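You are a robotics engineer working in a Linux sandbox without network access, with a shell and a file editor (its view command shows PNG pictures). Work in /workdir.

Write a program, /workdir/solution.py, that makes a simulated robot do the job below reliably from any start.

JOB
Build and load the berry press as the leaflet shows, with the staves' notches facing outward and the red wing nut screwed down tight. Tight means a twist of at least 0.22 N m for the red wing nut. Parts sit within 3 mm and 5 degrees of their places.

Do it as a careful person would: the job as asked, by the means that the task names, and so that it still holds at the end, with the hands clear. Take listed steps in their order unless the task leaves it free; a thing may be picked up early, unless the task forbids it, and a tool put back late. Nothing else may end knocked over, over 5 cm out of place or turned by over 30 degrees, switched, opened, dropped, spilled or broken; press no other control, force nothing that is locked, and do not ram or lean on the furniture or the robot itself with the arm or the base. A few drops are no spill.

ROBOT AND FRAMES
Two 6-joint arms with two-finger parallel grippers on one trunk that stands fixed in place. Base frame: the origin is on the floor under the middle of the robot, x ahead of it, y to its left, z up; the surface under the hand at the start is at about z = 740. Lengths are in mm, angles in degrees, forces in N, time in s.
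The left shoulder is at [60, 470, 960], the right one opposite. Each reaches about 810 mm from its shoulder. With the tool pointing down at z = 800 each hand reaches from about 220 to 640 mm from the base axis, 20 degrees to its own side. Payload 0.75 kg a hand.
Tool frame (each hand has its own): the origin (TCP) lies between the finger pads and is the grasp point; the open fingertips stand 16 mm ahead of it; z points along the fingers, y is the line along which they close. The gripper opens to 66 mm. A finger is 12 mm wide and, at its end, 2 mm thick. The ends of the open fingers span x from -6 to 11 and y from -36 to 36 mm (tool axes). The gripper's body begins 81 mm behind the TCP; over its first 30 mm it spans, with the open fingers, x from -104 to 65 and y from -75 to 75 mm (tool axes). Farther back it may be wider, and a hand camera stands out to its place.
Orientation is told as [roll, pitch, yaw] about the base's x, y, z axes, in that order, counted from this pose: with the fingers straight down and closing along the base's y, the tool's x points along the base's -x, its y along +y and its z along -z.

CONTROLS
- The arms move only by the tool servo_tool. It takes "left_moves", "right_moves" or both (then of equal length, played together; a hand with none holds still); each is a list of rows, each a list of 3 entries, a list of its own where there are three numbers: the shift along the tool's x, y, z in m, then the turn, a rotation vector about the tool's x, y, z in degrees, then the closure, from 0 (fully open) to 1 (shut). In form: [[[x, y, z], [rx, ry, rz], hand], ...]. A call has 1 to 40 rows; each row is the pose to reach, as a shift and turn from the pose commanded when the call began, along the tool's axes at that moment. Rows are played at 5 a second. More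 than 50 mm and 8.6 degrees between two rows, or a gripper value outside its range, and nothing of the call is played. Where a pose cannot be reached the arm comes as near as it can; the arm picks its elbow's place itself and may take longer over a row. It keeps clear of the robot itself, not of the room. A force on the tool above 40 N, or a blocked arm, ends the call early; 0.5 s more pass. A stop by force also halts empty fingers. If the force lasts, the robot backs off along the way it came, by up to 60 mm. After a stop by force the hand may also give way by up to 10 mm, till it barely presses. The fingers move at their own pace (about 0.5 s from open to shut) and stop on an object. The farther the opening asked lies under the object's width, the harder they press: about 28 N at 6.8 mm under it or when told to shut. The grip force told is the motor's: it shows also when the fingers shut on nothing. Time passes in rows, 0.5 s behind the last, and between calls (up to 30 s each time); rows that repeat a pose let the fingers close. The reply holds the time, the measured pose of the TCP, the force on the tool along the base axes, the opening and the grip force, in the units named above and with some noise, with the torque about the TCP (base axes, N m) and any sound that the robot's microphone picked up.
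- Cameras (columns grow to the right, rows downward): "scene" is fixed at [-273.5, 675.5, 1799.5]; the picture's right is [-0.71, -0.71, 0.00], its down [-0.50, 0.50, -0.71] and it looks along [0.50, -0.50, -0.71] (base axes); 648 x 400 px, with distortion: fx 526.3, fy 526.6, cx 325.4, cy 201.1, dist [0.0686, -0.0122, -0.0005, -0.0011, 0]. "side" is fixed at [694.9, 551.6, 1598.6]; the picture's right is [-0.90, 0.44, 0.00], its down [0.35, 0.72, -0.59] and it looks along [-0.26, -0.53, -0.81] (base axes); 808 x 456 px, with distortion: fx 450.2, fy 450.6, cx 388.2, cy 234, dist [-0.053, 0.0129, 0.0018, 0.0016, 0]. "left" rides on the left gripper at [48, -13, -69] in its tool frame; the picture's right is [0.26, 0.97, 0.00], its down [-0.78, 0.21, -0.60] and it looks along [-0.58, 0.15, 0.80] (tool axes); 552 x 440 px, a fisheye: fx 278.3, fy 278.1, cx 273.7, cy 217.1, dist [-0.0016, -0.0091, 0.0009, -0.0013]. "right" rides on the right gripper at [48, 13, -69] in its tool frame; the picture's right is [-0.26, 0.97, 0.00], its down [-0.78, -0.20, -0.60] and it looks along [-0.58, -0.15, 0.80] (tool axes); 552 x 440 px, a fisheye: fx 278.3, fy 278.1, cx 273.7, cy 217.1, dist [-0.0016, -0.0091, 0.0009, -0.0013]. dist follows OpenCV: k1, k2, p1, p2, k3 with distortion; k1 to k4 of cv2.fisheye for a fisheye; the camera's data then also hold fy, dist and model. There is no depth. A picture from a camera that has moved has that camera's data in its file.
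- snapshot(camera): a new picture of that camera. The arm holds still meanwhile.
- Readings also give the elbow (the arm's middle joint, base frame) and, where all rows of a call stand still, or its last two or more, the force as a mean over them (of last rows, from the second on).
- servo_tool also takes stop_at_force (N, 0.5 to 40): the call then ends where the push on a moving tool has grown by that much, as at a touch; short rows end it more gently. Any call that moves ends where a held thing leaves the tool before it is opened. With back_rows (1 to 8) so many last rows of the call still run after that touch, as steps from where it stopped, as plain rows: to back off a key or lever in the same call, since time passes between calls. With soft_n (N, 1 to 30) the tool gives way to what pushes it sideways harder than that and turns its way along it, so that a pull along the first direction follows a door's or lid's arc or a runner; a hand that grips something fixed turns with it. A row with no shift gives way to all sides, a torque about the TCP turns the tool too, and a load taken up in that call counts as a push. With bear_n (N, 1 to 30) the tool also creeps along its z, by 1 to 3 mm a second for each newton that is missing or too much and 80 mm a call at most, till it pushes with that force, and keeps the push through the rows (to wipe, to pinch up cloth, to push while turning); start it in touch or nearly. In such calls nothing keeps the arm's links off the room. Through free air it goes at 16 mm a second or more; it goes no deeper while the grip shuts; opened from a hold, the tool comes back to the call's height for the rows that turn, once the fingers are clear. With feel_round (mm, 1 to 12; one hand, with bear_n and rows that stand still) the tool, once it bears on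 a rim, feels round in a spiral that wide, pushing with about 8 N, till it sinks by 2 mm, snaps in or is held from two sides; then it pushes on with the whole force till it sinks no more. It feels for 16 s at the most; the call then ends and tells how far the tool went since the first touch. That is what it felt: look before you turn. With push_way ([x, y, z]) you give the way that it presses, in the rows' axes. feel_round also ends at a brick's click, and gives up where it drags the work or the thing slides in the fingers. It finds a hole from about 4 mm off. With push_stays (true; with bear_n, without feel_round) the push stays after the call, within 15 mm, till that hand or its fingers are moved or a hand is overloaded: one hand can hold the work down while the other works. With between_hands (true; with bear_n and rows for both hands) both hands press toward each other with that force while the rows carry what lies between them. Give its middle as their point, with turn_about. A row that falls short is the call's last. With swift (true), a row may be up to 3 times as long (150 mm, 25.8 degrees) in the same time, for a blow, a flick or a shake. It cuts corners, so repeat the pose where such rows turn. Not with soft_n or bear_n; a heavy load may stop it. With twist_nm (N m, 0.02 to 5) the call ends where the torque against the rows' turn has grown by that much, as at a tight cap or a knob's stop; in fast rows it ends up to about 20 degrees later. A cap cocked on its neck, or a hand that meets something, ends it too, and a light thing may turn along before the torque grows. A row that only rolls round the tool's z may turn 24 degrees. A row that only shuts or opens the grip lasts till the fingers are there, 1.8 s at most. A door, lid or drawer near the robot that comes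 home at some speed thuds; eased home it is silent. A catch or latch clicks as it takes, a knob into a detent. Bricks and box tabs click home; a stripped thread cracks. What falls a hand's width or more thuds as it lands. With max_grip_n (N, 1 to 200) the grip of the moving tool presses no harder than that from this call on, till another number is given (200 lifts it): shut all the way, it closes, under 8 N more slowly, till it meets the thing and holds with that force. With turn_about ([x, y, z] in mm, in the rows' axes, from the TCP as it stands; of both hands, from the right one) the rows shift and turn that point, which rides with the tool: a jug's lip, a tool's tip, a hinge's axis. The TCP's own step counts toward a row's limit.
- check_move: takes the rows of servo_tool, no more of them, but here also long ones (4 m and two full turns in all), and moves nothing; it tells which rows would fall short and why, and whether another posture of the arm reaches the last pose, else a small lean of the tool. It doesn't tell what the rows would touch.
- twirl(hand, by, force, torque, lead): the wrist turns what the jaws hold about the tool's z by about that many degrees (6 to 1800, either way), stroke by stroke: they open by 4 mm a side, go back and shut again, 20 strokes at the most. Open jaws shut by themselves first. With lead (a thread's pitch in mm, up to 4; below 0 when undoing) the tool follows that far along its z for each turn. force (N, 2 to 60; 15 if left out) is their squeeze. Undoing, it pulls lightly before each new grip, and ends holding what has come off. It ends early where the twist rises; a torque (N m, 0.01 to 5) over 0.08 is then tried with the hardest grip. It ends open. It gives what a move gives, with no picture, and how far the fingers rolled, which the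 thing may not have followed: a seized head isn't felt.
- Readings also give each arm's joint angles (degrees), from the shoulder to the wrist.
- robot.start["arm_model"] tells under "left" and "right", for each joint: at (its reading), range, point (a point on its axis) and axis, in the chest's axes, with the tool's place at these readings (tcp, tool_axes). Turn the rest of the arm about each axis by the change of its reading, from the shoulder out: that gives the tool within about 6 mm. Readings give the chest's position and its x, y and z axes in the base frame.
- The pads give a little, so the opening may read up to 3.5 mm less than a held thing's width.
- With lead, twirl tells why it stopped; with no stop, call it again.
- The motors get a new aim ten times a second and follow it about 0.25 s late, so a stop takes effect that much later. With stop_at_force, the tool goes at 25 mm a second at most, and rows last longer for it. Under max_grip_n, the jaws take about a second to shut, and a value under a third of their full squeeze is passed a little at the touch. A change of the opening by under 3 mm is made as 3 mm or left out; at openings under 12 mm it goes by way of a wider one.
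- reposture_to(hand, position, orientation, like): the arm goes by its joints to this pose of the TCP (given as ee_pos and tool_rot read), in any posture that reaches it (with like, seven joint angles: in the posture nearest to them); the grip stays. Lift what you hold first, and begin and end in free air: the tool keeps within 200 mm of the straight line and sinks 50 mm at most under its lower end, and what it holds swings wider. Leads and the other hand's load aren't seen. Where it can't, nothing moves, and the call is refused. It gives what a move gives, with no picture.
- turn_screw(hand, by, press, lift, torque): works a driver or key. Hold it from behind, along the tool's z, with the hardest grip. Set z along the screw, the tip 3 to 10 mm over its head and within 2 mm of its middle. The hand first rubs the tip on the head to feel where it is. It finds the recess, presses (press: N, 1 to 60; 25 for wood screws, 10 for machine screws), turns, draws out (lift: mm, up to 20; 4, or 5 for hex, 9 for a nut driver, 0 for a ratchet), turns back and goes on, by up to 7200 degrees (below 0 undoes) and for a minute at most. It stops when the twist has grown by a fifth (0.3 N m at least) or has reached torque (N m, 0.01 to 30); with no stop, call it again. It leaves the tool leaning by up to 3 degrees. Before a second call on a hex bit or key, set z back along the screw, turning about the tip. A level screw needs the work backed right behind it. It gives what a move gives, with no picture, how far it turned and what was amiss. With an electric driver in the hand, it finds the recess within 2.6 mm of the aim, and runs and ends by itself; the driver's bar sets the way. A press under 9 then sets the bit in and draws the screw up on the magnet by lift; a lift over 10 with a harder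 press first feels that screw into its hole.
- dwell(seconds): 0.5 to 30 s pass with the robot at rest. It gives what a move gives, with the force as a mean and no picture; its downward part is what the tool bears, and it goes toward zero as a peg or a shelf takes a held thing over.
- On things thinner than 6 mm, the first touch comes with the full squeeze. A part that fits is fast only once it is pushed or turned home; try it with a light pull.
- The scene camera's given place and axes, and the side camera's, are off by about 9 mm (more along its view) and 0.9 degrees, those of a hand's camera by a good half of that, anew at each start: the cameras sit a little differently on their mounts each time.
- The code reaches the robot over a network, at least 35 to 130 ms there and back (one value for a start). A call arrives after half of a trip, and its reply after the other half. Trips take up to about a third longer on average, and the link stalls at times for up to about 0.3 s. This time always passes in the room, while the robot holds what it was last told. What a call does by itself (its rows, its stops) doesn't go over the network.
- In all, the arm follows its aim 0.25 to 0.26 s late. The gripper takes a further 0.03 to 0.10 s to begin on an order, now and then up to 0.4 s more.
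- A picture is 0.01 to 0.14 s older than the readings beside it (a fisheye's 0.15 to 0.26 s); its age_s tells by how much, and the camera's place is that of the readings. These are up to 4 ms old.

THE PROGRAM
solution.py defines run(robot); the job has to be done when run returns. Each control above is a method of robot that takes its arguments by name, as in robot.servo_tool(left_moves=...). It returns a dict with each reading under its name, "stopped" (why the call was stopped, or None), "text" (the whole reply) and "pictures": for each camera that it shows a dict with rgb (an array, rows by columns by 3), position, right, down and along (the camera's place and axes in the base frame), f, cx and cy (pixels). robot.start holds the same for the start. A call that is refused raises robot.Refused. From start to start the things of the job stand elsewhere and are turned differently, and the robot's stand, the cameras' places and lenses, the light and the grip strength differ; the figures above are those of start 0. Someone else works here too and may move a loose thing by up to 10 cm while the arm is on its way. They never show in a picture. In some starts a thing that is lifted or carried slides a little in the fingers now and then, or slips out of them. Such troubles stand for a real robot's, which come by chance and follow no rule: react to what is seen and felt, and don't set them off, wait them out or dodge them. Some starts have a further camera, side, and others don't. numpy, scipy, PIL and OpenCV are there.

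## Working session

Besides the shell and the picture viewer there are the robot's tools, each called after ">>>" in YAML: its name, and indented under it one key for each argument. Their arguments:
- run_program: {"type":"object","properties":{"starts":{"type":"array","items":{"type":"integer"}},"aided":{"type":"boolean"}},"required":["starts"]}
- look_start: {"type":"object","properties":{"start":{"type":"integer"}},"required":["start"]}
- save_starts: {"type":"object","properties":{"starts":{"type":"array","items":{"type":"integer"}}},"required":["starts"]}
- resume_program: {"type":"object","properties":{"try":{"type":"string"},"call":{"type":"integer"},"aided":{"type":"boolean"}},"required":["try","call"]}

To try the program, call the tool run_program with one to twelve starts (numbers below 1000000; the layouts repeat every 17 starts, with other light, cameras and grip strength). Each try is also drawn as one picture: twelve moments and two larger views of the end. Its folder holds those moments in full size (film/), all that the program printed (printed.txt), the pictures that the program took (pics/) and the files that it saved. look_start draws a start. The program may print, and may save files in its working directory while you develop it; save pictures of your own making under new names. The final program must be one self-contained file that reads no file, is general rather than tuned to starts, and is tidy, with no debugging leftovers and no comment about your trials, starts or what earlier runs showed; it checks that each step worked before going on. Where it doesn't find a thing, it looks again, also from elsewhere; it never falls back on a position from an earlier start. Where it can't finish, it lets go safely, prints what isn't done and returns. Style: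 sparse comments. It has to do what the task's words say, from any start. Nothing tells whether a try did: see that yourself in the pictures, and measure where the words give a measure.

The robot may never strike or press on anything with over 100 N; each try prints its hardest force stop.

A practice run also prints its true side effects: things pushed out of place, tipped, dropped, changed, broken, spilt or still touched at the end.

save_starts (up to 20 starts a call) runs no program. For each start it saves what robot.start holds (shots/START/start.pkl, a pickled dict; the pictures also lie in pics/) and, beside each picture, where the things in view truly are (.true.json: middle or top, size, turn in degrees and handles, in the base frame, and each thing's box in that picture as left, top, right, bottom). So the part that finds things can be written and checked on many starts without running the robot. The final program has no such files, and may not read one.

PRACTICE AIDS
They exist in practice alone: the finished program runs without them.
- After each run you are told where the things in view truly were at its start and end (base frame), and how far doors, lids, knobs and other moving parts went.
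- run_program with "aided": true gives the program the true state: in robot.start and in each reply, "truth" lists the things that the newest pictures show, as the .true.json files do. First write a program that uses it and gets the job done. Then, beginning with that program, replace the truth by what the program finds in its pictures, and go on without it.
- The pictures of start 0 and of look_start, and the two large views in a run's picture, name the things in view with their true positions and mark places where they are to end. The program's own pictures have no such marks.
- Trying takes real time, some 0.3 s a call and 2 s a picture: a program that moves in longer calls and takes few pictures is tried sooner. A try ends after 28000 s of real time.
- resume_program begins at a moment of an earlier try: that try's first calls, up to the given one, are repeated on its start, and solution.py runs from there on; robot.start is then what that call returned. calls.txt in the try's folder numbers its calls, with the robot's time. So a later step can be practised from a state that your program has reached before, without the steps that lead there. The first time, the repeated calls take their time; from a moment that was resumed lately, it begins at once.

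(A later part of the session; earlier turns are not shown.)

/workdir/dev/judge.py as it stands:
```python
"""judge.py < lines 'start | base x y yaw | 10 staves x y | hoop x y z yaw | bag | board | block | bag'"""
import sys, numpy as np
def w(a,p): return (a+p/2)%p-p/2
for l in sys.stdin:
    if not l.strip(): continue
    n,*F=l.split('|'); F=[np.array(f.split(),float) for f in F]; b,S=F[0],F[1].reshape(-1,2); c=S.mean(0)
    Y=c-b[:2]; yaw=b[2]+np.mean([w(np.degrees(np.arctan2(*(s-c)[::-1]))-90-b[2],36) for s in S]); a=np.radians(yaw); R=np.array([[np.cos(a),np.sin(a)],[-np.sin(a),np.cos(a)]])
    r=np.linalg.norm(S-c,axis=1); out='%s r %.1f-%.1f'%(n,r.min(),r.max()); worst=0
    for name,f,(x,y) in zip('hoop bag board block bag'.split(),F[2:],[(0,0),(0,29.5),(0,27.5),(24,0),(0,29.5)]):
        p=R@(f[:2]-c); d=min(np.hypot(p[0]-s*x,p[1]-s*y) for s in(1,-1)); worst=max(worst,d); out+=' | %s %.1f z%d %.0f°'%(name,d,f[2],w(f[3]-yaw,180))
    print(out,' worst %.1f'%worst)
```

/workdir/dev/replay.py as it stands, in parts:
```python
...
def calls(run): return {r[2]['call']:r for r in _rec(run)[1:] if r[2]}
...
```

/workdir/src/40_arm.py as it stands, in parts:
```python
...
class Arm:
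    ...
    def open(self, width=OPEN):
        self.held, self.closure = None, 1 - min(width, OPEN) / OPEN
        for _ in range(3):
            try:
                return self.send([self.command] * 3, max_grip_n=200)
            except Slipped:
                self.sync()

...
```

>>> run_program:
  starts: [212,213,214,215,216,217,218,219,220,221]

```text
start 212: the program ran to its end; ended at 1338 s after 811 calls; force stops 0; side effects: none; picture: runs/038_start212/film.png
truly, at the start (base frame, mm): press base middle [456.0, 134.0, 848.0], turned -88.0 degrees; oak stave middle [557.0, 459.0, 795.0], turned -95.0 degrees; oak stave middle [554.0, 415.0, 795.0], turned -95.0 degrees; oak stave middle [550.0, 371.0, 795.0], turned -95.0 degrees; oak stave middle [547.0, 327.0, 795.0], turned -95.0 degrees; oak stave middle [543.0, 284.0, 795.0], turned -95.0 degrees; oak stave middle [617.0, 454.0, 795.0], turned -95.0 degrees; oak stave middle [614.0, 410.0, 795.0], turned -95.0 degrees; oak stave middle [610.0, 366.0, 795.0], turned -95.0 degrees; oak stave middle [607.0, 323.0, 795.0], turned -95.0 degrees; oak stave middle [603.0, 279.0, 795.0], turned -95.0 degrees; green hoop middle [415.0, 388.0, 748.0], turned -87.0 degrees; pulp bag middle [421.0, -117.0, 775.0], turned -87.0 degrees; half board middle [359.0, -314.0, 760.0], turned -92.0 degrees; press block middle [594.0, -76.0, 758.0], turned 89.0 degrees; pulp bag middle [351.0, -121.0, 775.0], turned 93.0 degrees
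truly, at the end (base frame, mm): press base middle [432.0, 154.0, 848.0], turned -87.0 degrees; oak stave middle [503.0, 158.0, 837.0], turned 93.0 degrees; oak stave middle [489.0, 194.0, 837.0], turned 129.0 degrees; oak stave middle [424.0, 93.0, 837.0], turned -15.0 degrees; oak stave middle [463.0, 96.0, 837.0], turned 21.0 degrees; oak stave middle [493.0, 121.0, 837.0], turned 57.0 degrees; oak stave middle [457.0, 215.0, 837.0], turned 167.0 degrees; oak stave middle [392.0, 115.0, 837.0], turned -51.0 degrees; oak stave middle [377.0, 151.0, 837.0], turned -86.0 degrees; oak stave middle [417.0, 214.0, 837.0], turned -159.0 degrees; oak stave middle [387.0, 188.0, 837.0], turned -122.0 degrees; green hoop middle [439.0, 154.0, 875.0], turned -87.0 degrees; pulp bag middle [469.0, 158.0, 821.0], turned -87.0 degrees; half board middle [467.0, 155.0, 872.0], turned -87.0 degrees; press block middle [442.0, 129.0, 884.0], turned -87.0 degrees; pulp bag middle [410.0, 153.0, 821.0], turned 93.0 degrees
The press is built and screwed down.

start 213: the program ran to its end; ended at 1348 s after 830 calls; force stops 0; side effects: none; picture: runs/038_start213/film.png
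truly, at the start (base frame, mm): press base middle [463.0, 122.0, 848.0], turned 97.0 degrees; oak stave middle [568.0, 492.0, 795.0], turned -116.0 degrees; oak stave middle [549.0, 453.0, 795.0], turned -116.0 degrees; oak stave middle [529.0, 413.0, 795.0], turned -116.0 degrees; oak stave middle [510.0, 374.0, 795.0], turned -116.0 degrees; oak stave middle [490.0, 334.0, 795.0], turned -116.0 degrees; oak stave middle [622.0, 466.0, 795.0], turned -116.0 degrees; oak stave middle [603.0, 426.0, 795.0], turned -116.0 degrees; oak stave middle [583.0, 387.0, 795.0], turned -116.0 degrees; oak stave middle [564.0, 347.0, 795.0], turned -116.0 degrees; oak stave middle [544.0, 308.0, 795.0], turned -116.0 degrees; green hoop middle [353.0, 364.0, 748.0], turned -83.0 degrees; pulp bag middle [374.0, -89.0, 775.0], turned -86.0 degrees; half board middle [286.0, -304.0, 760.0], turned -91.0 degrees; press block middle [461.0, -55.0, 758.0], turned -143.0 degrees; pulp bag middle [304.0, -94.0, 775.0], turned 94.0 degrees
truly, at the end (base frame, mm): press base middle [435.0, 146.0, 848.0], turned 96.0 degrees; oak stave middle [452.0, 88.0, 837.0], turned 24.0 degrees; oak stave middle [490.0, 151.0, 837.0], turned 96.0 degrees; oak stave middle [473.0, 187.0, 837.0], turned 132.0 degrees; oak stave middle [439.0, 206.0, 837.0], turned 169.0 degrees; oak stave middle [481.0, 113.0, 838.0], turned 60.0 degrees; oak stave middle [372.0, 176.0, 837.0], turned -120.0 degrees; oak stave middle [400.0, 203.0, 837.0], turned -156.0 degrees; oak stave middle [364.0, 138.0, 837.0], turned -84.0 degrees; oak stave middle [380.0, 102.0, 837.0], turned -48.0 degrees; oak stave middle [413.0, 84.0, 837.0], turned -12.0 degrees; green hoop middle [427.0, 144.0, 875.0], turned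 -84.0 degrees; pulp bag middle [455.0, 148.0, 821.0], turned -84.0 degrees; half board middle [453.0, 147.0, 872.0], turned -83.0 degrees; press block middle [430.0, 120.0, 884.0], turned -85.0 degrees; pulp bag middle [397.0, 142.0, 821.0], turned 96.0 degrees
The press is built and screwed down.

start 214: the program ran to its end; ended at 1482 s after 937 calls; force stops 0; side effects: none; picture: runs/038_start214/film.png
truly, at the start (base frame, mm): press base middle [415.0, -19.0, 848.0], turned -96.0 degrees; oak stave middle [541.0, 371.0, 795.0], turned -110.0 degrees; oak stave middle [526.0, 329.0, 795.0], turned -110.0 degrees; oak stave middle [511.0, 288.0, 795.0], turned -110.0 degrees; oak stave middle [497.0, 247.0, 795.0], turned -110.0 degrees; oak stave middle [482.0, 205.0, 795.0], turned -110.0 degrees; oak stave middle [598.0, 351.0, 795.0], turned -110.0 degrees; oak stave middle [583.0, 309.0, 795.0], turned -110.0 degrees; oak stave middle [568.0, 268.0, 795.0], turned -110.0 degrees; oak stave middle [553.0, 226.0, 795.0], turned -110.0 degrees; oak stave middle [538.0, 185.0, 795.0], turned -110.0 degrees; green hoop middle [361.0, 201.0, 748.0], turned -89.0 degrees; pulp bag middle [404.0, -219.0, 775.0], turned -92.0 degrees; half board middle [505.0, -501.0, 760.0], turned 159.0 degrees; press block middle [628.0, -226.0, 758.0], turned -2.0 degrees; pulp bag middle [334.0, -216.0, 775.0], turned 88.0 degrees
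truly, at the end (base frame, mm): press base middle [353.0, 79.0, 848.0], turned -95.0 degrees; oak stave middle [376.0, 17.0, 837.0], turned 13.0 degrees; oak stave middle [424.0, 72.0, 837.0], turned 85.0 degrees; oak stave middle [416.0, 110.0, 837.0], turned 121.0 degrees; oak stave middle [337.0, 20.0, 837.0], turned -23.0 degrees; oak stave middle [409.0, 37.0, 837.0], turned 49.0 degrees; oak stave middle [347.0, 139.0, 837.0], turned -168.0 degrees; oak stave middle [299.0, 83.0, 837.0], turned -95.0 degrees; oak stave middle [308.0, 46.0, 837.0], turned -59.0 degrees; oak stave middle [386.0, 136.0, 837.0], turned 158.0 degrees; oak stave middle [314.0, 119.0, 837.0], turned -131.0 degrees; green hoop middle [362.0, 77.0, 875.0], turned -95.0 degrees; pulp bag middle [330.0, 80.0, 821.0], turned 86.0 degrees; half board middle [334.0, 80.0, 872.0], turned 86.0 degrees; press block middle [359.0, 53.0, 884.0], turned 87.0 degrees; pulp bag middle [390.0, 77.0, 821.0], turned -95.0 degrees
The press is built and screwed down.

start 215: the program ran to its end; ended at 1395 s after 844 calls; force stops 0; side effects: none; picture: runs/038_start215/film.png
truly, at the start (base frame, mm): press base middle [439.0, 118.0, 848.0], turned 96.0 degrees; oak stave middle [506.0, 475.0, 795.0], turned -77.0 degrees; oak stave middle [515.0, 432.0, 795.0], turned -77.0 degrees; oak stave middle [525.0, 389.0, 795.0], turned -77.0 degrees; oak stave middle [535.0, 346.0, 795.0], turned -77.0 degrees; oak stave middle [544.0, 303.0, 795.0], turned -77.0 degrees; oak stave middle [564.0, 488.0, 795.0], turned -77.0 degrees; oak stave middle [574.0, 445.0, 795.0], turned -77.0 degrees; oak stave middle [584.0, 402.0, 795.0], turned -77.0 degrees; oak stave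 middle [593.0, 359.0, 795.0], turned -77.0 degrees; oak stave middle [603.0, 316.0, 795.0], turned -77.0 degrees; green hoop middle [341.0, 383.0, 748.0], turned -88.0 degrees; pulp bag middle [430.0, -109.0, 775.0], turned -102.0 degrees; half board middle [320.0, -258.0, 760.0], turned -70.0 degrees; press block middle [649.0, 214.0, 758.0], turned -171.0 degrees; pulp bag middle [362.0, -95.0, 775.0], turned 78.0 degrees
truly, at the end (base frame, mm): press base middle [426.0, 128.0, 848.0], turned 94.0 degrees; oak stave middle [481.0, 132.0, 837.0], turned 94.0 degrees; oak stave middle [433.0, 189.0, 837.0], turned 166.0 degrees; oak stave middle [370.0, 87.0, 837.0], turned -50.0 degrees; oak stave middle [404.0, 66.0, 837.0], turned -14.0 degrees; oak stave middle [472.0, 95.0, 837.0], turned 58.0 degrees; oak stave middle [442.0, 70.0, 837.0], turned 23.0 degrees; oak stave middle [466.0, 169.0, 837.0], turned 131.0 degrees; oak stave middle [394.0, 186.0, 837.0], turned -159.0 degrees; oak stave middle [356.0, 123.0, 837.0], turned -86.0 degrees; oak stave middle [365.0, 160.0, 837.0], turned -122.0 degrees; green hoop middle [419.0, 129.0, 875.0], turned -85.0 degrees; pulp bag middle [389.0, 126.0, 821.0], turned 94.0 degrees; half board middle [392.0, 125.0, 872.0], turned 94.0 degrees; press block middle [421.0, 102.0, 884.0], turned 95.0 degrees; pulp bag middle [448.0, 129.0, 821.0], turned -86.0 degrees
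The press is built and screwed down.

start 216: the program ran to its end; ended at 1346 s after 818 calls; force stops 0; side effects: none; picture: runs/038_start216/film.png
truly, at the start (base frame, mm): press base middle [397.0, 32.0, 848.0], turned -86.0 degrees; oak stave middle [498.0, 373.0, 795.0], turned -81.0 degrees; oak stave middle [505.0, 330.0, 795.0], turned -81.0 degrees; oak stave middle [511.0, 286.0, 795.0], turned -81.0 degrees; oak stave middle [518.0, 242.0, 795.0], turned -81.0 degrees; oak stave middle [525.0, 199.0, 795.0], turned -81.0 degrees; oak stave middle [558.0, 382.0, 795.0], turned -81.0 degrees; oak stave middle [564.0, 338.0, 795.0], turned -81.0 degrees; oak stave middle [571.0, 295.0, 795.0], turned -81.0 degrees; oak stave middle [577.0, 251.0, 795.0], turned -81.0 degrees; oak stave middle [584.0, 208.0, 795.0], turned -81.0 degrees; green hoop middle [337.0, 300.0, 748.0], turned -106.0 degrees; pulp bag middle [355.0, -167.0, 775.0], turned -91.0 degrees; half board middle [242.0, -337.0, 760.0], turned -81.0 degrees; press block middle [229.0, -29.0, 758.0], turned 172.0 degrees; pulp bag middle [285.0, -166.0, 775.0], turned 89.0 degrees
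truly, at the end (base frame, mm): press base middle [343.0, 85.0, 848.0], turned -86.0 degrees; oak stave middle [415.0, 89.0, 837.0], turned 94.0 degrees; oak stave middle [289.0, 80.0, 837.0], turned -86.0 degrees; oak stave middle [303.0, 45.0, 837.0], turned -50.0 degrees; oak stave middle [337.0, 24.0, 837.0], turned -14.0 degrees; oak stave middle [405.0, 51.0, 837.0], turned 58.0 degrees; oak stave middle [375.0, 27.0, 837.0], turned 21.0 degrees; oak stave middle [400.0, 125.0, 837.0], turned 130.0 degrees; oak stave middle [367.0, 146.0, 837.0], turned 166.0 degrees; oak stave middle [299.0, 119.0, 837.0], turned -122.0 degrees; oak stave middle [328.0, 143.0, 837.0], turned -159.0 degrees; green hoop middle [352.0, 86.0, 875.0], turned -86.0 degrees; pulp bag middle [323.0, 84.0, 821.0], turned 94.0 degrees; half board middle [324.0, 84.0, 872.0], turned 94.0 degrees; press block middle [354.0, 60.0, 884.0], turned -86.0 degrees; pulp bag middle [380.0, 87.0, 821.0], turned -86.0 degrees
The press is built and screwed down.

start 217: the program ran to its end; ended at 1338 s after 834 calls; force stops 0; side effects: none; picture: runs/038_start217/film.png
truly, at the start (base frame, mm): press base middle [554.0, 104.0, 848.0], turned -7.0 degrees; oak stave middle [488.0, 451.0, 795.0], turned -81.0 degrees; oak stave middle [495.0, 408.0, 795.0], turned -81.0 degrees; oak stave middle [502.0, 364.0, 795.0], turned -81.0 degrees; oak stave middle [509.0, 321.0, 795.0], turned -81.0 degrees; oak stave middle [516.0, 277.0, 795.0], turned -81.0 degrees; oak stave middle [547.0, 461.0, 795.0], turned -81.0 degrees; oak stave middle [554.0, 417.0, 795.0], turned -81.0 degrees; oak stave middle [561.0, 374.0, 795.0], turned -81.0 degrees; oak stave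 middle [568.0, 330.0, 795.0], turned -81.0 degrees; oak stave middle [575.0, 287.0, 795.0], turned -81.0 degrees; green hoop middle [345.0, 379.0, 748.0], turned -100.0 degrees; pulp bag middle [419.0, -144.0, 775.0], turned -109.0 degrees; half board middle [413.0, -291.0, 760.0], turned -10.0 degrees; press block middle [362.0, 94.0, 758.0], turned -40.0 degrees; pulp bag middle [353.0, -121.0, 775.0], turned 71.0 degrees
truly, at the end (base frame, mm): press base middle [431.0, 147.0, 848.0], turned -2.0 degrees; oak stave middle [491.0, 173.0, 837.0], turned 106.0 degrees; oak stave middle [433.0, 219.0, 837.0], turned 179.0 degrees; oak stave middle [371.0, 177.0, 837.0], turned -110.0 degrees; oak stave middle [393.0, 106.0, 837.0], turned -37.0 degrees; oak stave middle [467.0, 104.0, 837.0], turned 34.0 degrees; oak stave middle [490.0, 134.0, 837.0], turned 70.0 degrees; oak stave middle [469.0, 205.0, 837.0], turned 142.0 degrees; oak stave middle [396.0, 208.0, 837.0], turned -145.0 degrees; oak stave middle [370.0, 137.0, 837.0], turned -74.0 degrees; oak stave middle [429.0, 93.0, 837.0], turned -1.0 degrees; green hoop middle [431.0, 157.0, 875.0], turned 180.0 degrees; pulp bag middle [432.0, 184.0, 821.0], turned -1.0 degrees; half board middle [432.0, 184.0, 872.0], turned -1.0 degrees; press block middle [457.0, 155.0, 884.0], turned -1.0 degrees; pulp bag middle [428.0, 126.0, 821.0], turned 179.0 degrees
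The press is built and screwed down.

start 218: the program ran to its end; ended at 1284 s after 813 calls; force stops 0; side effects: none; picture: runs/038_start218/film.png
truly, at the start (base frame, mm): press base middle [401.0, 84.0, 848.0], turned -88.0 degrees; oak stave middle [481.0, 442.0, 795.0], turned -82.0 degrees; oak stave middle [488.0, 399.0, 795.0], turned -82.0 degrees; oak stave middle [494.0, 355.0, 795.0], turned -82.0 degrees; oak stave middle [500.0, 311.0, 795.0], turned -82.0 degrees; oak stave middle [506.0, 268.0, 795.0], turned -82.0 degrees; oak stave middle [541.0, 450.0, 795.0], turned -82.0 degrees; oak stave middle [547.0, 407.0, 795.0], turned -82.0 degrees; oak stave middle [553.0, 363.0, 795.0], turned -82.0 degrees; oak stave middle [559.0, 320.0, 795.0], turned -82.0 degrees; oak stave middle [565.0, 276.0, 795.0], turned -82.0 degrees; green hoop middle [324.0, 322.0, 748.0], turned -78.0 degrees; pulp bag middle [363.0, -147.0, 775.0], turned -87.0 degrees; half board middle [402.0, -283.0, 760.0], turned -159.0 degrees; press block middle [569.0, -48.0, 758.0], turned -19.0 degrees; pulp bag middle [293.0, -151.0, 775.0], turned 93.0 degrees
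truly, at the end (base frame, mm): press base middle [315.0, 55.0, 848.0], turned -92.0 degrees; oak stave middle [386.0, 53.0, 837.0], turned 89.0 degrees; oak stave middle [345.0, 113.0, 837.0], turned 160.0 degrees; oak stave middle [274.0, 93.0, 837.0], turned -128.0 degrees; oak stave middle [271.0, 19.0, 837.0], turned -56.0 degrees; oak stave middle [373.0, 16.0, 837.0], turned 53.0 degrees; oak stave middle [341.0, -6.0, 837.0], turned 16.0 degrees; oak stave middle [375.0, 90.0, 837.0], turned 124.0 degrees; oak stave middle [305.0, 115.0, 837.0], turned -164.0 degrees; oak stave middle [261.0, 56.0, 837.0], turned -92.0 degrees; oak stave middle [302.0, -5.0, 837.0], turned -20.0 degrees; green hoop middle [322.0, 55.0, 875.0], turned 89.0 degrees; pulp bag middle [293.0, 55.0, 821.0], turned 88.0 degrees; half board middle [296.0, 55.0, 872.0], turned 88.0 degrees; press block middle [324.0, 78.0, 884.0], turned 88.0 degrees; pulp bag middle [354.0, 54.0, 821.0], turned -92.0 degrees
The press is built and screwed down.

start 219: the program ran to its end; ended at 1281 s after 767 calls; force stops 0; side effects: none; picture: runs/038_start219/film.png
truly, at the start (base frame, mm): press base middle [403.0, 82.0, 848.0], turned -97.0 degrees; oak stave middle [558.0, 468.0, 795.0], turned -100.0 degrees; oak stave middle [551.0, 424.0, 795.0], turned -100.0 degrees; oak stave middle [543.0, 381.0, 795.0], turned -100.0 degrees; oak stave middle [536.0, 338.0, 795.0], turned -100.0 degrees; oak stave middle [529.0, 294.0, 795.0], turned -100.0 degrees; oak stave middle [617.0, 458.0, 795.0], turned -100.0 degrees; oak stave middle [610.0, 414.0, 795.0], turned -100.0 degrees; oak stave middle [603.0, 371.0, 795.0], turned -100.0 degrees; oak stave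 middle [595.0, 328.0, 795.0], turned -100.0 degrees; oak stave middle [588.0, 284.0, 795.0], turned -100.0 degrees; green hoop middle [348.0, 427.0, 748.0], turned -87.0 degrees; pulp bag middle [399.0, -123.0, 775.0], turned -93.0 degrees; half board middle [286.0, -281.0, 760.0], turned -82.0 degrees; press block middle [652.0, -106.0, 758.0], turned -173.0 degrees; pulp bag middle [329.0, -120.0, 775.0], turned 87.0 degrees
truly, at the end (base frame, mm): press base middle [378.0, 103.0, 848.0], turned -97.0 degrees; oak stave middle [450.0, 94.0, 837.0], turned 83.0 degrees; oak stave middle [442.0, 132.0, 837.0], turned 119.0 degrees; oak stave middle [360.0, 45.0, 837.0], turned -25.0 degrees; oak stave middle [398.0, 40.0, 837.0], turned 11.0 degrees; oak stave middle [433.0, 59.0, 837.0], turned 47.0 degrees; oak stave middle [340.0, 145.0, 837.0], turned -133.0 degrees; oak stave middle [324.0, 109.0, 837.0], turned -97.0 degrees; oak stave middle [332.0, 71.0, 837.0], turned -61.0 degrees; oak stave middle [413.0, 159.0, 837.0], turned 155.0 degrees; oak stave middle [374.0, 164.0, 837.0], turned -170.0 degrees; green hoop middle [386.0, 102.0, 875.0], turned -97.0 degrees; pulp bag middle [357.0, 104.0, 821.0], turned 83.0 degrees; half board middle [416.0, 97.0, 872.0], turned -99.0 degrees; press block middle [390.0, 125.0, 884.0], turned -99.0 degrees; pulp bag middle [416.0, 100.0, 821.0], turned -99.0 degrees
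The press is built and screwed down.

start 220: the program ran to its end; ended at 1211 s after 721 calls; force stops 0; side effects: none; picture: runs/038_start220/film.png
truly, at the start (base frame, mm): press base middle [341.0, -31.0, 848.0], turned -89.0 degrees; oak stave middle [484.0, 341.0, 795.0], turned -122.0 degrees; oak stave middle [461.0, 304.0, 795.0], turned -122.0 degrees; oak stave middle [437.0, 266.0, 795.0], turned -122.0 degrees; oak stave middle [414.0, 229.0, 795.0], turned -122.0 degrees; oak stave middle [391.0, 191.0, 795.0], turned -122.0 degrees; oak stave middle [535.0, 310.0, 795.0], turned -122.0 degrees; oak stave middle [512.0, 272.0, 795.0], turned -122.0 degrees; oak stave middle [489.0, 235.0, 795.0], turned -122.0 degrees; oak stave middle [466.0, 197.0, 795.0], turned -122.0 degrees; oak stave middle [442.0, 160.0, 795.0], turned -122.0 degrees; green hoop middle [247.0, 248.0, 748.0], turned -104.0 degrees; pulp bag middle [299.0, -260.0, 775.0], turned -93.0 degrees; half board middle [238.0, -477.0, 760.0], turned -73.0 degrees; press block middle [443.0, -427.0, 758.0], turned 111.0 degrees; pulp bag middle [229.0, -256.0, 775.0], turned 87.0 degrees
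truly, at the end (base frame, mm): press base middle [290.0, 41.0, 848.0], turned -89.0 degrees; oak stave middle [319.0, -18.0, 837.0], turned 19.0 degrees; oak stave middle [349.0, 80.0, 837.0], turned 128.0 degrees; oak stave middle [278.0, 101.0, 837.0], turned -161.0 degrees; oak stave middle [249.0, 3.0, 837.0], turned -53.0 degrees; oak stave middle [351.0, 6.0, 837.0], turned 55.0 degrees; oak stave middle [362.0, 43.0, 837.0], turned 92.0 degrees; oak stave middle [317.0, 101.0, 837.0], turned 164.0 degrees; oak stave middle [247.0, 77.0, 837.0], turned -124.0 degrees; oak stave middle [236.0, 40.0, 837.0], turned -88.0 degrees; oak stave middle [281.0, -19.0, 837.0], turned -16.0 degrees; green hoop middle [299.0, 42.0, 875.0], turned -89.0 degrees; pulp bag middle [329.0, 41.0, 821.0], turned -89.0 degrees; half board middle [327.0, 42.0, 872.0], turned -89.0 degrees; press block middle [300.0, 17.0, 884.0], turned 91.0 degrees; pulp bag middle [268.0, 40.0, 821.0], turned 92.0 degrees
The press is built and screwed down.

start 221: the program ran to its end; ended at 1260 s after 765 calls; force stops 1, the hardest at 40 N; side effects: none; picture: runs/038_start221/film.png
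truly, at the start (base frame, mm): press base middle [372.0, 18.0, 848.0], turned -84.0 degrees; oak stave middle [458.0, 373.0, 795.0], turned -63.0 degrees; oak stave middle [479.0, 334.0, 795.0], turned -63.0 degrees; oak stave middle [499.0, 295.0, 795.0], turned -63.0 degrees; oak stave middle [519.0, 255.0, 795.0], turned -63.0 degrees; oak stave middle [539.0, 216.0, 795.0], turned -63.0 degrees; oak stave middle [512.0, 400.0, 795.0], turned -63.0 degrees; oak stave middle [532.0, 361.0, 795.0], turned -63.0 degrees; oak stave middle [552.0, 322.0, 795.0], turned -63.0 degrees; oak stave middle [572.0, 283.0, 795.0], turned -63.0 degrees; oak stave middle [592.0, 244.0, 795.0], turned -63.0 degrees; green hoop middle [291.0, 272.0, 748.0], turned -82.0 degrees; pulp bag middle [336.0, -188.0, 775.0], turned -89.0 degrees; half board middle [301.0, -461.0, 760.0], turned -73.0 degrees; press block middle [383.0, -319.0, 758.0], turned 79.0 degrees; pulp bag middle [266.0, -189.0, 775.0], turned 91.0 degrees
truly, at the end (base frame, mm): press base middle [322.0, 65.0, 848.0], turned -83.0 degrees; oak stave middle [356.0, 10.0, 837.0], turned 24.0 degrees; oak stave middle [267.0, 59.0, 837.0], turned -84.0 degrees; oak stave middle [284.0, 24.0, 837.0], turned -48.0 degrees; oak stave middle [318.0, 5.0, 837.0], turned -12.0 degrees; oak stave middle [385.0, 35.0, 837.0], turned 59.0 degrees; oak stave middle [393.0, 73.0, 837.0], turned 97.0 degrees; oak stave middle [376.0, 109.0, 837.0], turned 133.0 degrees; oak stave middle [342.0, 129.0, 837.0], turned 169.0 degrees; oak stave middle [275.0, 98.0, 837.0], turned -120.0 degrees; oak stave middle [303.0, 124.0, 837.0], turned -156.0 degrees; green hoop middle [330.0, 66.0, 875.0], turned -84.0 degrees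; pulp bag middle [300.0, 63.0, 821.0], turned 96.0 degrees; half board middle [303.0, 63.0, 872.0], turned 97.0 degrees; press block middle [333.0, 43.0, 884.0], turned -83.0 degrees; pulp bag middle [360.0, 70.0, 821.0], turned -84.0 degrees
The press is built and screwed down.
```

```bash
cd /workdir; cat > tmp/j38.txt <<'E'
212|432 154 -87|503 158 489 194 424 93 463 96 493 121 457 215 392 115 377 151 417 214 387 188|439 154 875 -87|469 158 821 -87|467 155 872 -87|442 129 884 -87|410 153 821 93
213|435 146 96|452 88 490 151 473 187 439 206 481 113 372 176 400 203 364 138 380 102 413 84|427 144 875 -84|455 148 821 -84|453 147 872 -83|430 120 884 -85|397 142 821 96
214|353 79 -95|376 17 424 72 416 110 337 20 409 37 347 139 299 83 308 46 386 136 314 119|362 77 875 -95|330 80 821 86|334 80 872 86|359 53 884 87|390 77 821 -95
215|426 128 94|481 132 433 189 370 87 404 66 472 95 442 70 466 169 394 186 356 123 365 160|419 129 875 -85|389 126 821 94|392 125 872 94|421 102 884 95|448 129 821 -86
216|343 85 -86|415 89 289 80 303 45 337 24 405 51 375 27 400 125 367 146 299 119 328 143|352 86 875 -86|323 84 821 94|324 84 872 94|354 60 884 -86|380 87 821 -86
217|431 147 -2|491 173 433 219 371 177 393 106 467 104 490 134 469 205 396 208 370 137 429 93|431 157 875 180|432 184 821 -1|432 184 872 -1|457 155 884 -1|428 126 821 179
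218|315 55 -92|386 53 345 113 274 93 271 19 373 16 341 -6 375 90 305 115 261 56 302 -5|322 55 875 89|293 55 821 88|296 55 872 88|324 78 884 88|354 54 821 -92
219|378 103 -97|450 94 442 132 360 45 398 40 433 59 340 145 324 109 332 71 413 159 374 164|386 102 875 -97|357 104 821 83|416 97 872 -99|390 125 884 -99|416 100 821 -99
220|290 41 -89|319 -18 349 80 278 101 249 3 351 6 362 43 317 101 247 77 236 40 281 -19|299 42 875 -89|329 41 821 -89|327 42 872 -89|300 17 884 91|268 40 821 92
221|322 65 -83|356 10 267 59 284 24 318 5 385 35 393 73 376 109 342 129 275 98 303 124|330 66 875 -84|300 63 821 96|303 63 872 97|333 43 884 -83|360 70 821 -84
E
python3 dev/judge.py < tmp/j38.txt; ls runs/038_start221 runs/038_start221/film; ls runs/038_start221/pics | tail -4; sed -n 45,62p runs/038_start221/calls.txt; tail -22 runs/038_start221/calls.txt
```

```text
212 r 62.3-63.9 | hoop 1.3 z875 -0° | bag 1.9 z821 -0° | board 1.2 z872 -0° | block 1.6 z884 -0° | bag 0.8 z821 -0°  worst 1.9
213 r 62.3-63.9 | hoop 1.0 z875 -0° | bag 0.7 z821 -0° | board 1.0 z872 1° | block 1.4 z884 -1° | bag 0.4 z821 -0°  worst 1.4
214 r 62.4-63.2 | hoop 1.0 z875 -0° | bag 2.3 z821 1° | board 0.3 z872 1° | block 1.1 z884 2° | bag 1.9 z821 -0°  worst 2.3
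215 r 62.3-63.3 | hoop 1.5 z875 0° | bag 0.6 z821 -1° | board 1.2 z872 -1° | block 2.0 z884 0° | bag 1.1 z821 -1°  worst 2.0
216 r 62.4-63.3 | hoop 1.1 z875 0° | bag 1.2 z821 0° | board 1.0 z872 0° | block 1.1 z884 0° | bag 1.2 z821 0°  worst 1.2
217 r 62.4-63.7 | hoop 1.4 z875 2° | bag 1.1 z821 1° | board 1.0 z872 1° | block 2.1 z884 1° | bag 2.0 z821 1°  worst 2.1
218 r 62.3-63.3 | hoop 1.4 z875 1° | bag 0.9 z821 -0° | board 0.3 z872 -0° | block 0.4 z884 -0° | bag 1.3 z821 -0°  worst 1.4
219 r 62.7-63.9 | hoop 0.6 z875 -0° | bag 1.4 z821 -0° | board 2.6 z872 -2° | block 0.8 z884 -2° | bag 1.7 z821 -2°  worst 2.6
220 r 62.3-63.2 | hoop 0.6 z875 -0° | bag 1.3 z821 -0° | board 0.6 z872 -0° | block 0.7 z884 -0° | bag 1.6 z821 1°  worst 1.6
221 r 62.3-63.6 | hoop 0.6 z875 -1° | bag 0.6 z821 -1° | board 0.6 z872 0° | block 0.4 z884 0° | bag 0.8 z821 -1°  worst 0.8
runs/038_start221:
calls.txt
film
film.png
pics
printed.txt
solution.py

runs/038_start221/film:
00_0s.png
01_42s.png
02_110s.png
03_163s.png
04_227s.png
05_320s.png
06_400s.png
07_554s.png
08_778s.png
09_961s.png
10_1124s.png
11_1260s.png
797_left.json
797_left.png
807_left.json
807_left.png
45 96.2 s servo_tool
46 98.1 s servo_tool
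47 99.5 s servo_tool
48 101.4 s servo_tool
49 103.4 s servo_tool
50 105.4 s servo_tool
51 107.3 s servo_tool
52 109.9 s servo_tool
53 112.7 s servo_tool
54 113.9 s servo_tool
55 114.7 s reposture_to
56 115.8 s servo_tool
57 118.2 s servo_tool
58 120.2 s servo_tool
59 120.2 s snapshot
60 126.8 s servo_tool
61 130.4 s servo_tool
62 130.5 s snapshot
744 1217.8 s servo_tool
745 1219.2 s servo_tool
746 1227.2 s servo_tool
747 1231.9 s servo_tool
748 1232.6 s reposture_to
749 1233.4 s servo_tool
750 1235.6 s servo_tool
751 1237.0 s servo_tool
752 1239.1 s servo_tool
753 1239.2 s snapshot
754 1240.3 s servo_tool
755 1241.7 s servo_tool
756 1242.6 s servo_tool
757 1244.6 s servo_tool
758 1245.5 s servo_tool
759 1246.9 s servo_tool
760 1251.9 s servo_tool
761 1252.7 s reposture_to
762 1253.4 s servo_tool
763 1254.8 s servo_tool
764 1256.1 s servo_tool
765 1259.6 s servo_tool
```

View /workdir/runs/038_start221/film.png

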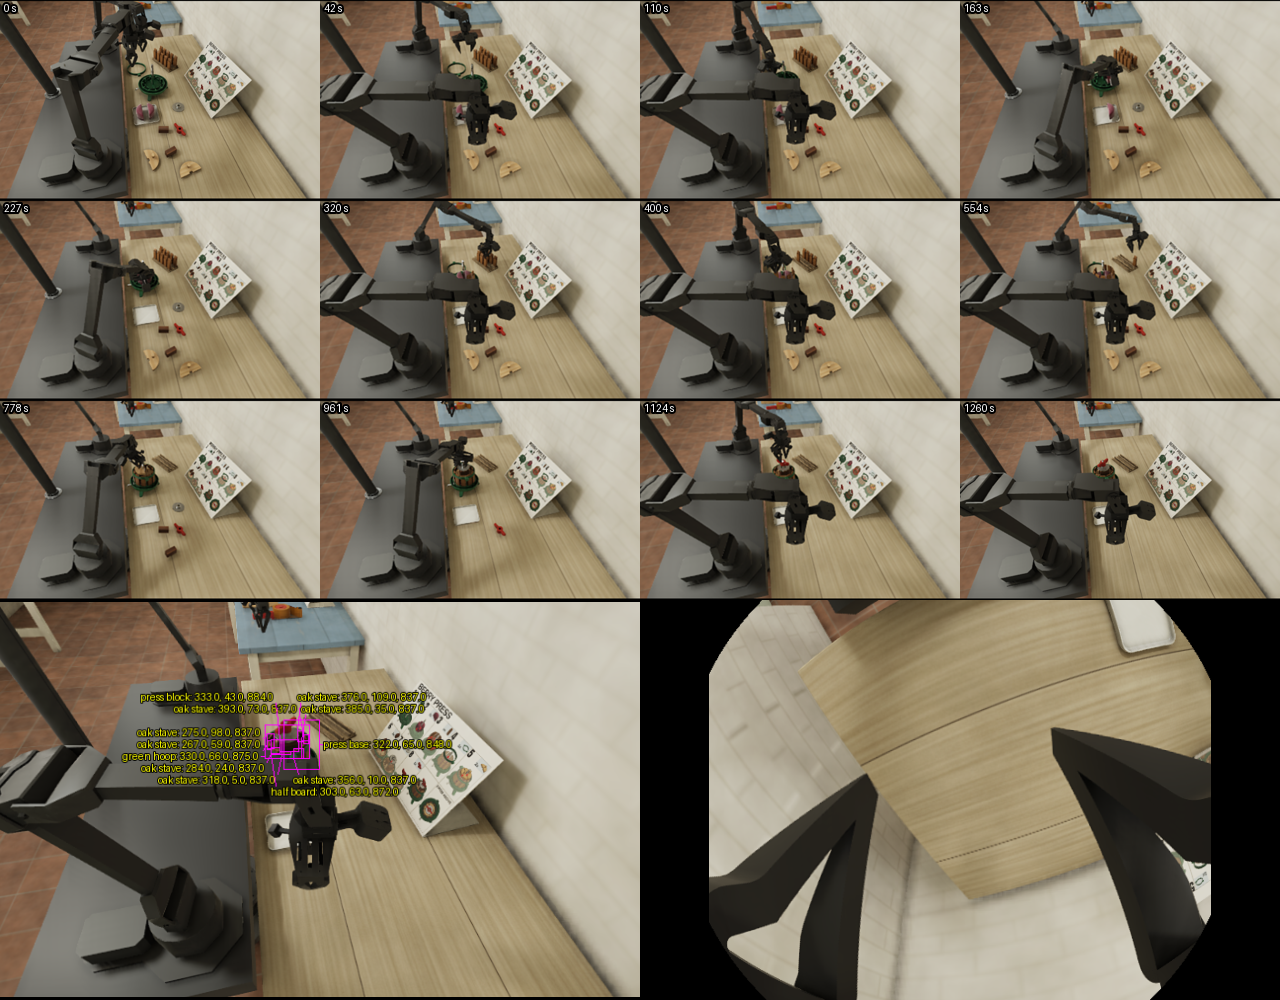

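```bash
cd /workdir; python3 - <<'E'
import glob,re
from PIL import Image, ImageDraw
ims=[]
for d in sorted(glob.glob('runs/038_start*')):
    L=[l.split() for l in open(d+'/calls.txt')]
    rp=[(int(l[0]),float(l[1])) for l in L if l[-1]=='reposture_to']
    print(d[-3:],'reposture',[f'{n}@{t:.0f}' for n,t in rp[2:]], 'end',L[-1][1])
    p=sorted(glob.glob(d+'/pics/*.png'),key=lambda f:int(re.findall(r'(\d+)_\w+\.png',f)[0]))[-1]
    im=Image.open(p).convert('RGB').crop((116,40,436,360)); ImageDraw.Draw(im).text((4,4),d[-3:]+' '+p.split('/')[-1],fill='yellow'); ims.append(im)
M=Image.new('RGB',(320*5,320*2))
for i,im in enumerate(ims): M.paste(im,(320*(i%5),320*(i//5)))
M.save('tmp/a.png')
E
```

```text
212 reposture ['795@1312', '807@1331'] end 1337.8
213 reposture ['360@599', '812@1321', '826@1341'] end 1347.7
214 reposture ['700@1086', '920@1456', '933@1474'] end 1481.7
215 reposture ['829@1371', '840@1388'] end 1395.2
216 reposture ['804@1324', '814@1339'] end 1346.1
217 reposture ['84@166', '818@1315', '830@1331'] end 1338.0
218 reposture ['797@1260', '809@1277'] end 1283.9
219 reposture ['751@1257', '763@1273'] end 1280.5
220 reposture ['705@1184', '717@1203'] end 1210.6
221 reposture ['55@115', '748@1233', '761@1253'] end 1259.6
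```

View /workdir/tmp/a.png

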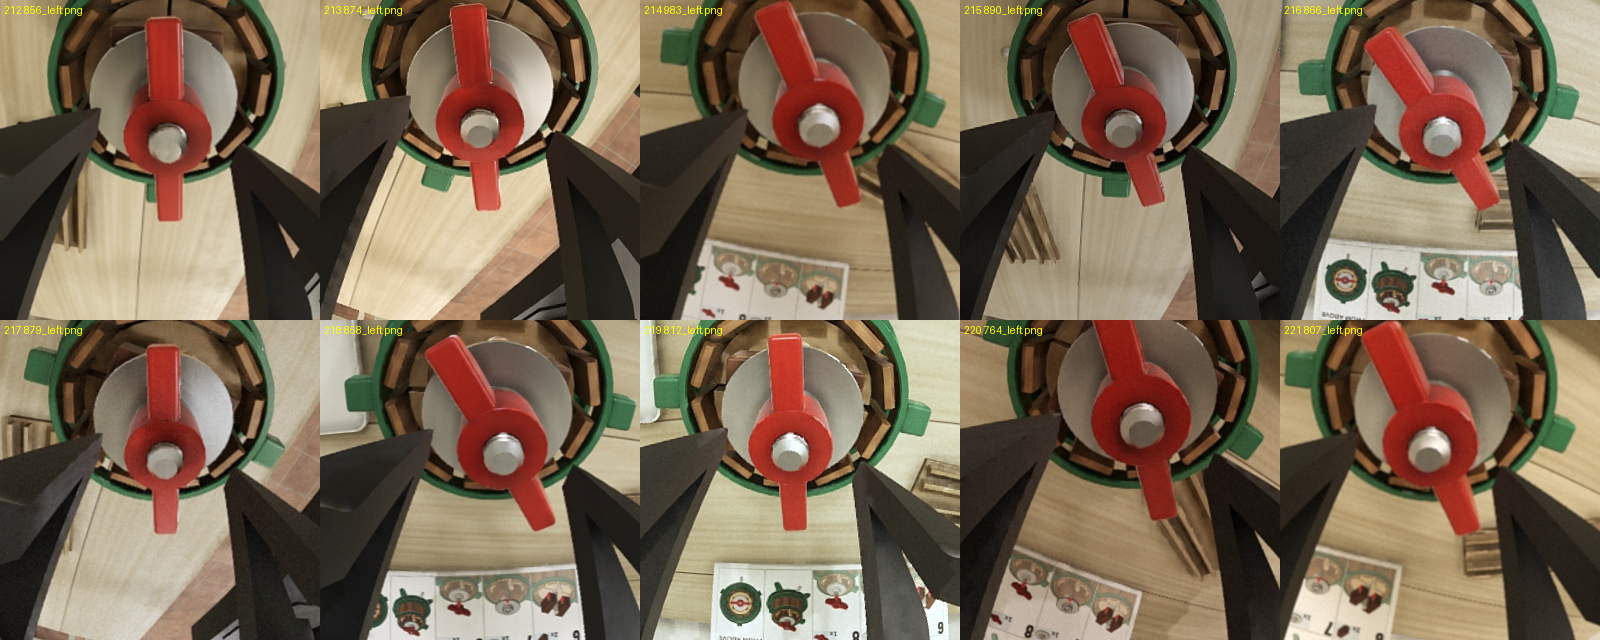

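```bash
cd /workdir; python3 - <<'E'
import glob,re
from PIL import Image, ImageDraw
rows=[]
for s,c in ((213,360),(214,700),(217,84),(221,55)):
    d=f'runs/038_start{s}'
    L=[l.split() for l in open(d+'/calls.txt')]
    snaps=[l for l in L if l[-1]=='snapshot']
    P=sorted(glob.glob(d+'/pics/*.png'),key=lambda f:int(re.findall(r'(\d+)_\w+\.png',f)[0]))
    P=[p for p in P if not p.split('/')[-1].startswith('000')]
    print(s,len(snaps),len(P)); print(' | '.join(' '.join(l) for l in L[c-6:c+8]))
    P=P[-len(snaps):]
    k=next(i for i,l in enumerate(snaps) if int(l[0])>c)
    row=[]
    for i in range(k-2,k+4):
        im=Image.open(P[i]).convert('RGB').crop((56,0,496,440)).resize((270,270)); ImageDraw.Draw(im).text((4,4),f'{s} call {snaps[i][0]} {snaps[i][1]}s '+P[i].split('/')[-1],fill='yellow'); row.append(im)
    rows.append(row)
M=Image.new('RGB',(270*6,270*4))
for j,r in enumerate(rows):
    for i,im in enumerate(r): M.paste(im,(270*i,270*j))
M.save('tmp/a.png')
E
```

```text
213 147 147
355 591.4 s servo_tool | 356 593.1 s servo_tool | 357 594.5 s servo_tool | 358 596.1 s servo_tool | 359 598.3 s servo_tool | 360 599.0 s reposture_to | 361 601.2 s servo_tool | 362 602.9 s servo_tool | 363 604.9 s servo_tool | 364 606.8 s servo_tool | 365 606.8 s snapshot | 366 608.8 s servo_tool | 367 608.9 s snapshot | 368 611.0 s servo_tool
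214 160 160
695 1078.7 s servo_tool | 696 1079.6 s servo_tool | 697 1081.0 s servo_tool | 698 1082.3 s servo_tool | 699 1085.1 s servo_tool | 700 1085.8 s reposture_to | 701 1088.0 s servo_tool | 702 1089.7 s servo_tool | 703 1091.3 s servo_tool | 704 1093.2 s servo_tool | 705 1093.2 s snapshot | 706 1095.2 s servo_tool | 707 1095.2 s snapshot | 708 1097.3 s servo_tool
217 145 145
79 157.8 s servo_tool | 80 159.2 s servo_tool | 81 161.5 s servo_tool | 82 163.1 s servo_tool | 83 163.1 s snapshot | 84 165.7 s reposture_to | 85 168.3 s servo_tool | 86 168.3 s snapshot | 87 170.2 s servo_tool | 88 171.4 s servo_tool | 89 173.5 s servo_tool | 90 174.9 s servo_tool | 91 176.7 s servo_tool | 92 181.6 s servo_tool
221 135 135
50 105.4 s servo_tool | 51 107.3 s servo_tool | 52 109.9 s servo_tool | 53 112.7 s servo_tool | 54 113.9 s servo_tool | 55 114.7 s reposture_to | 56 115.8 s servo_tool | 57 118.2 s servo_tool | 58 120.2 s servo_tool | 59 120.2 s snapshot | 60 126.8 s servo_tool | 61 130.4 s servo_tool | 62 130.5 s snapshot | 63 132.1 s servo_tool
```

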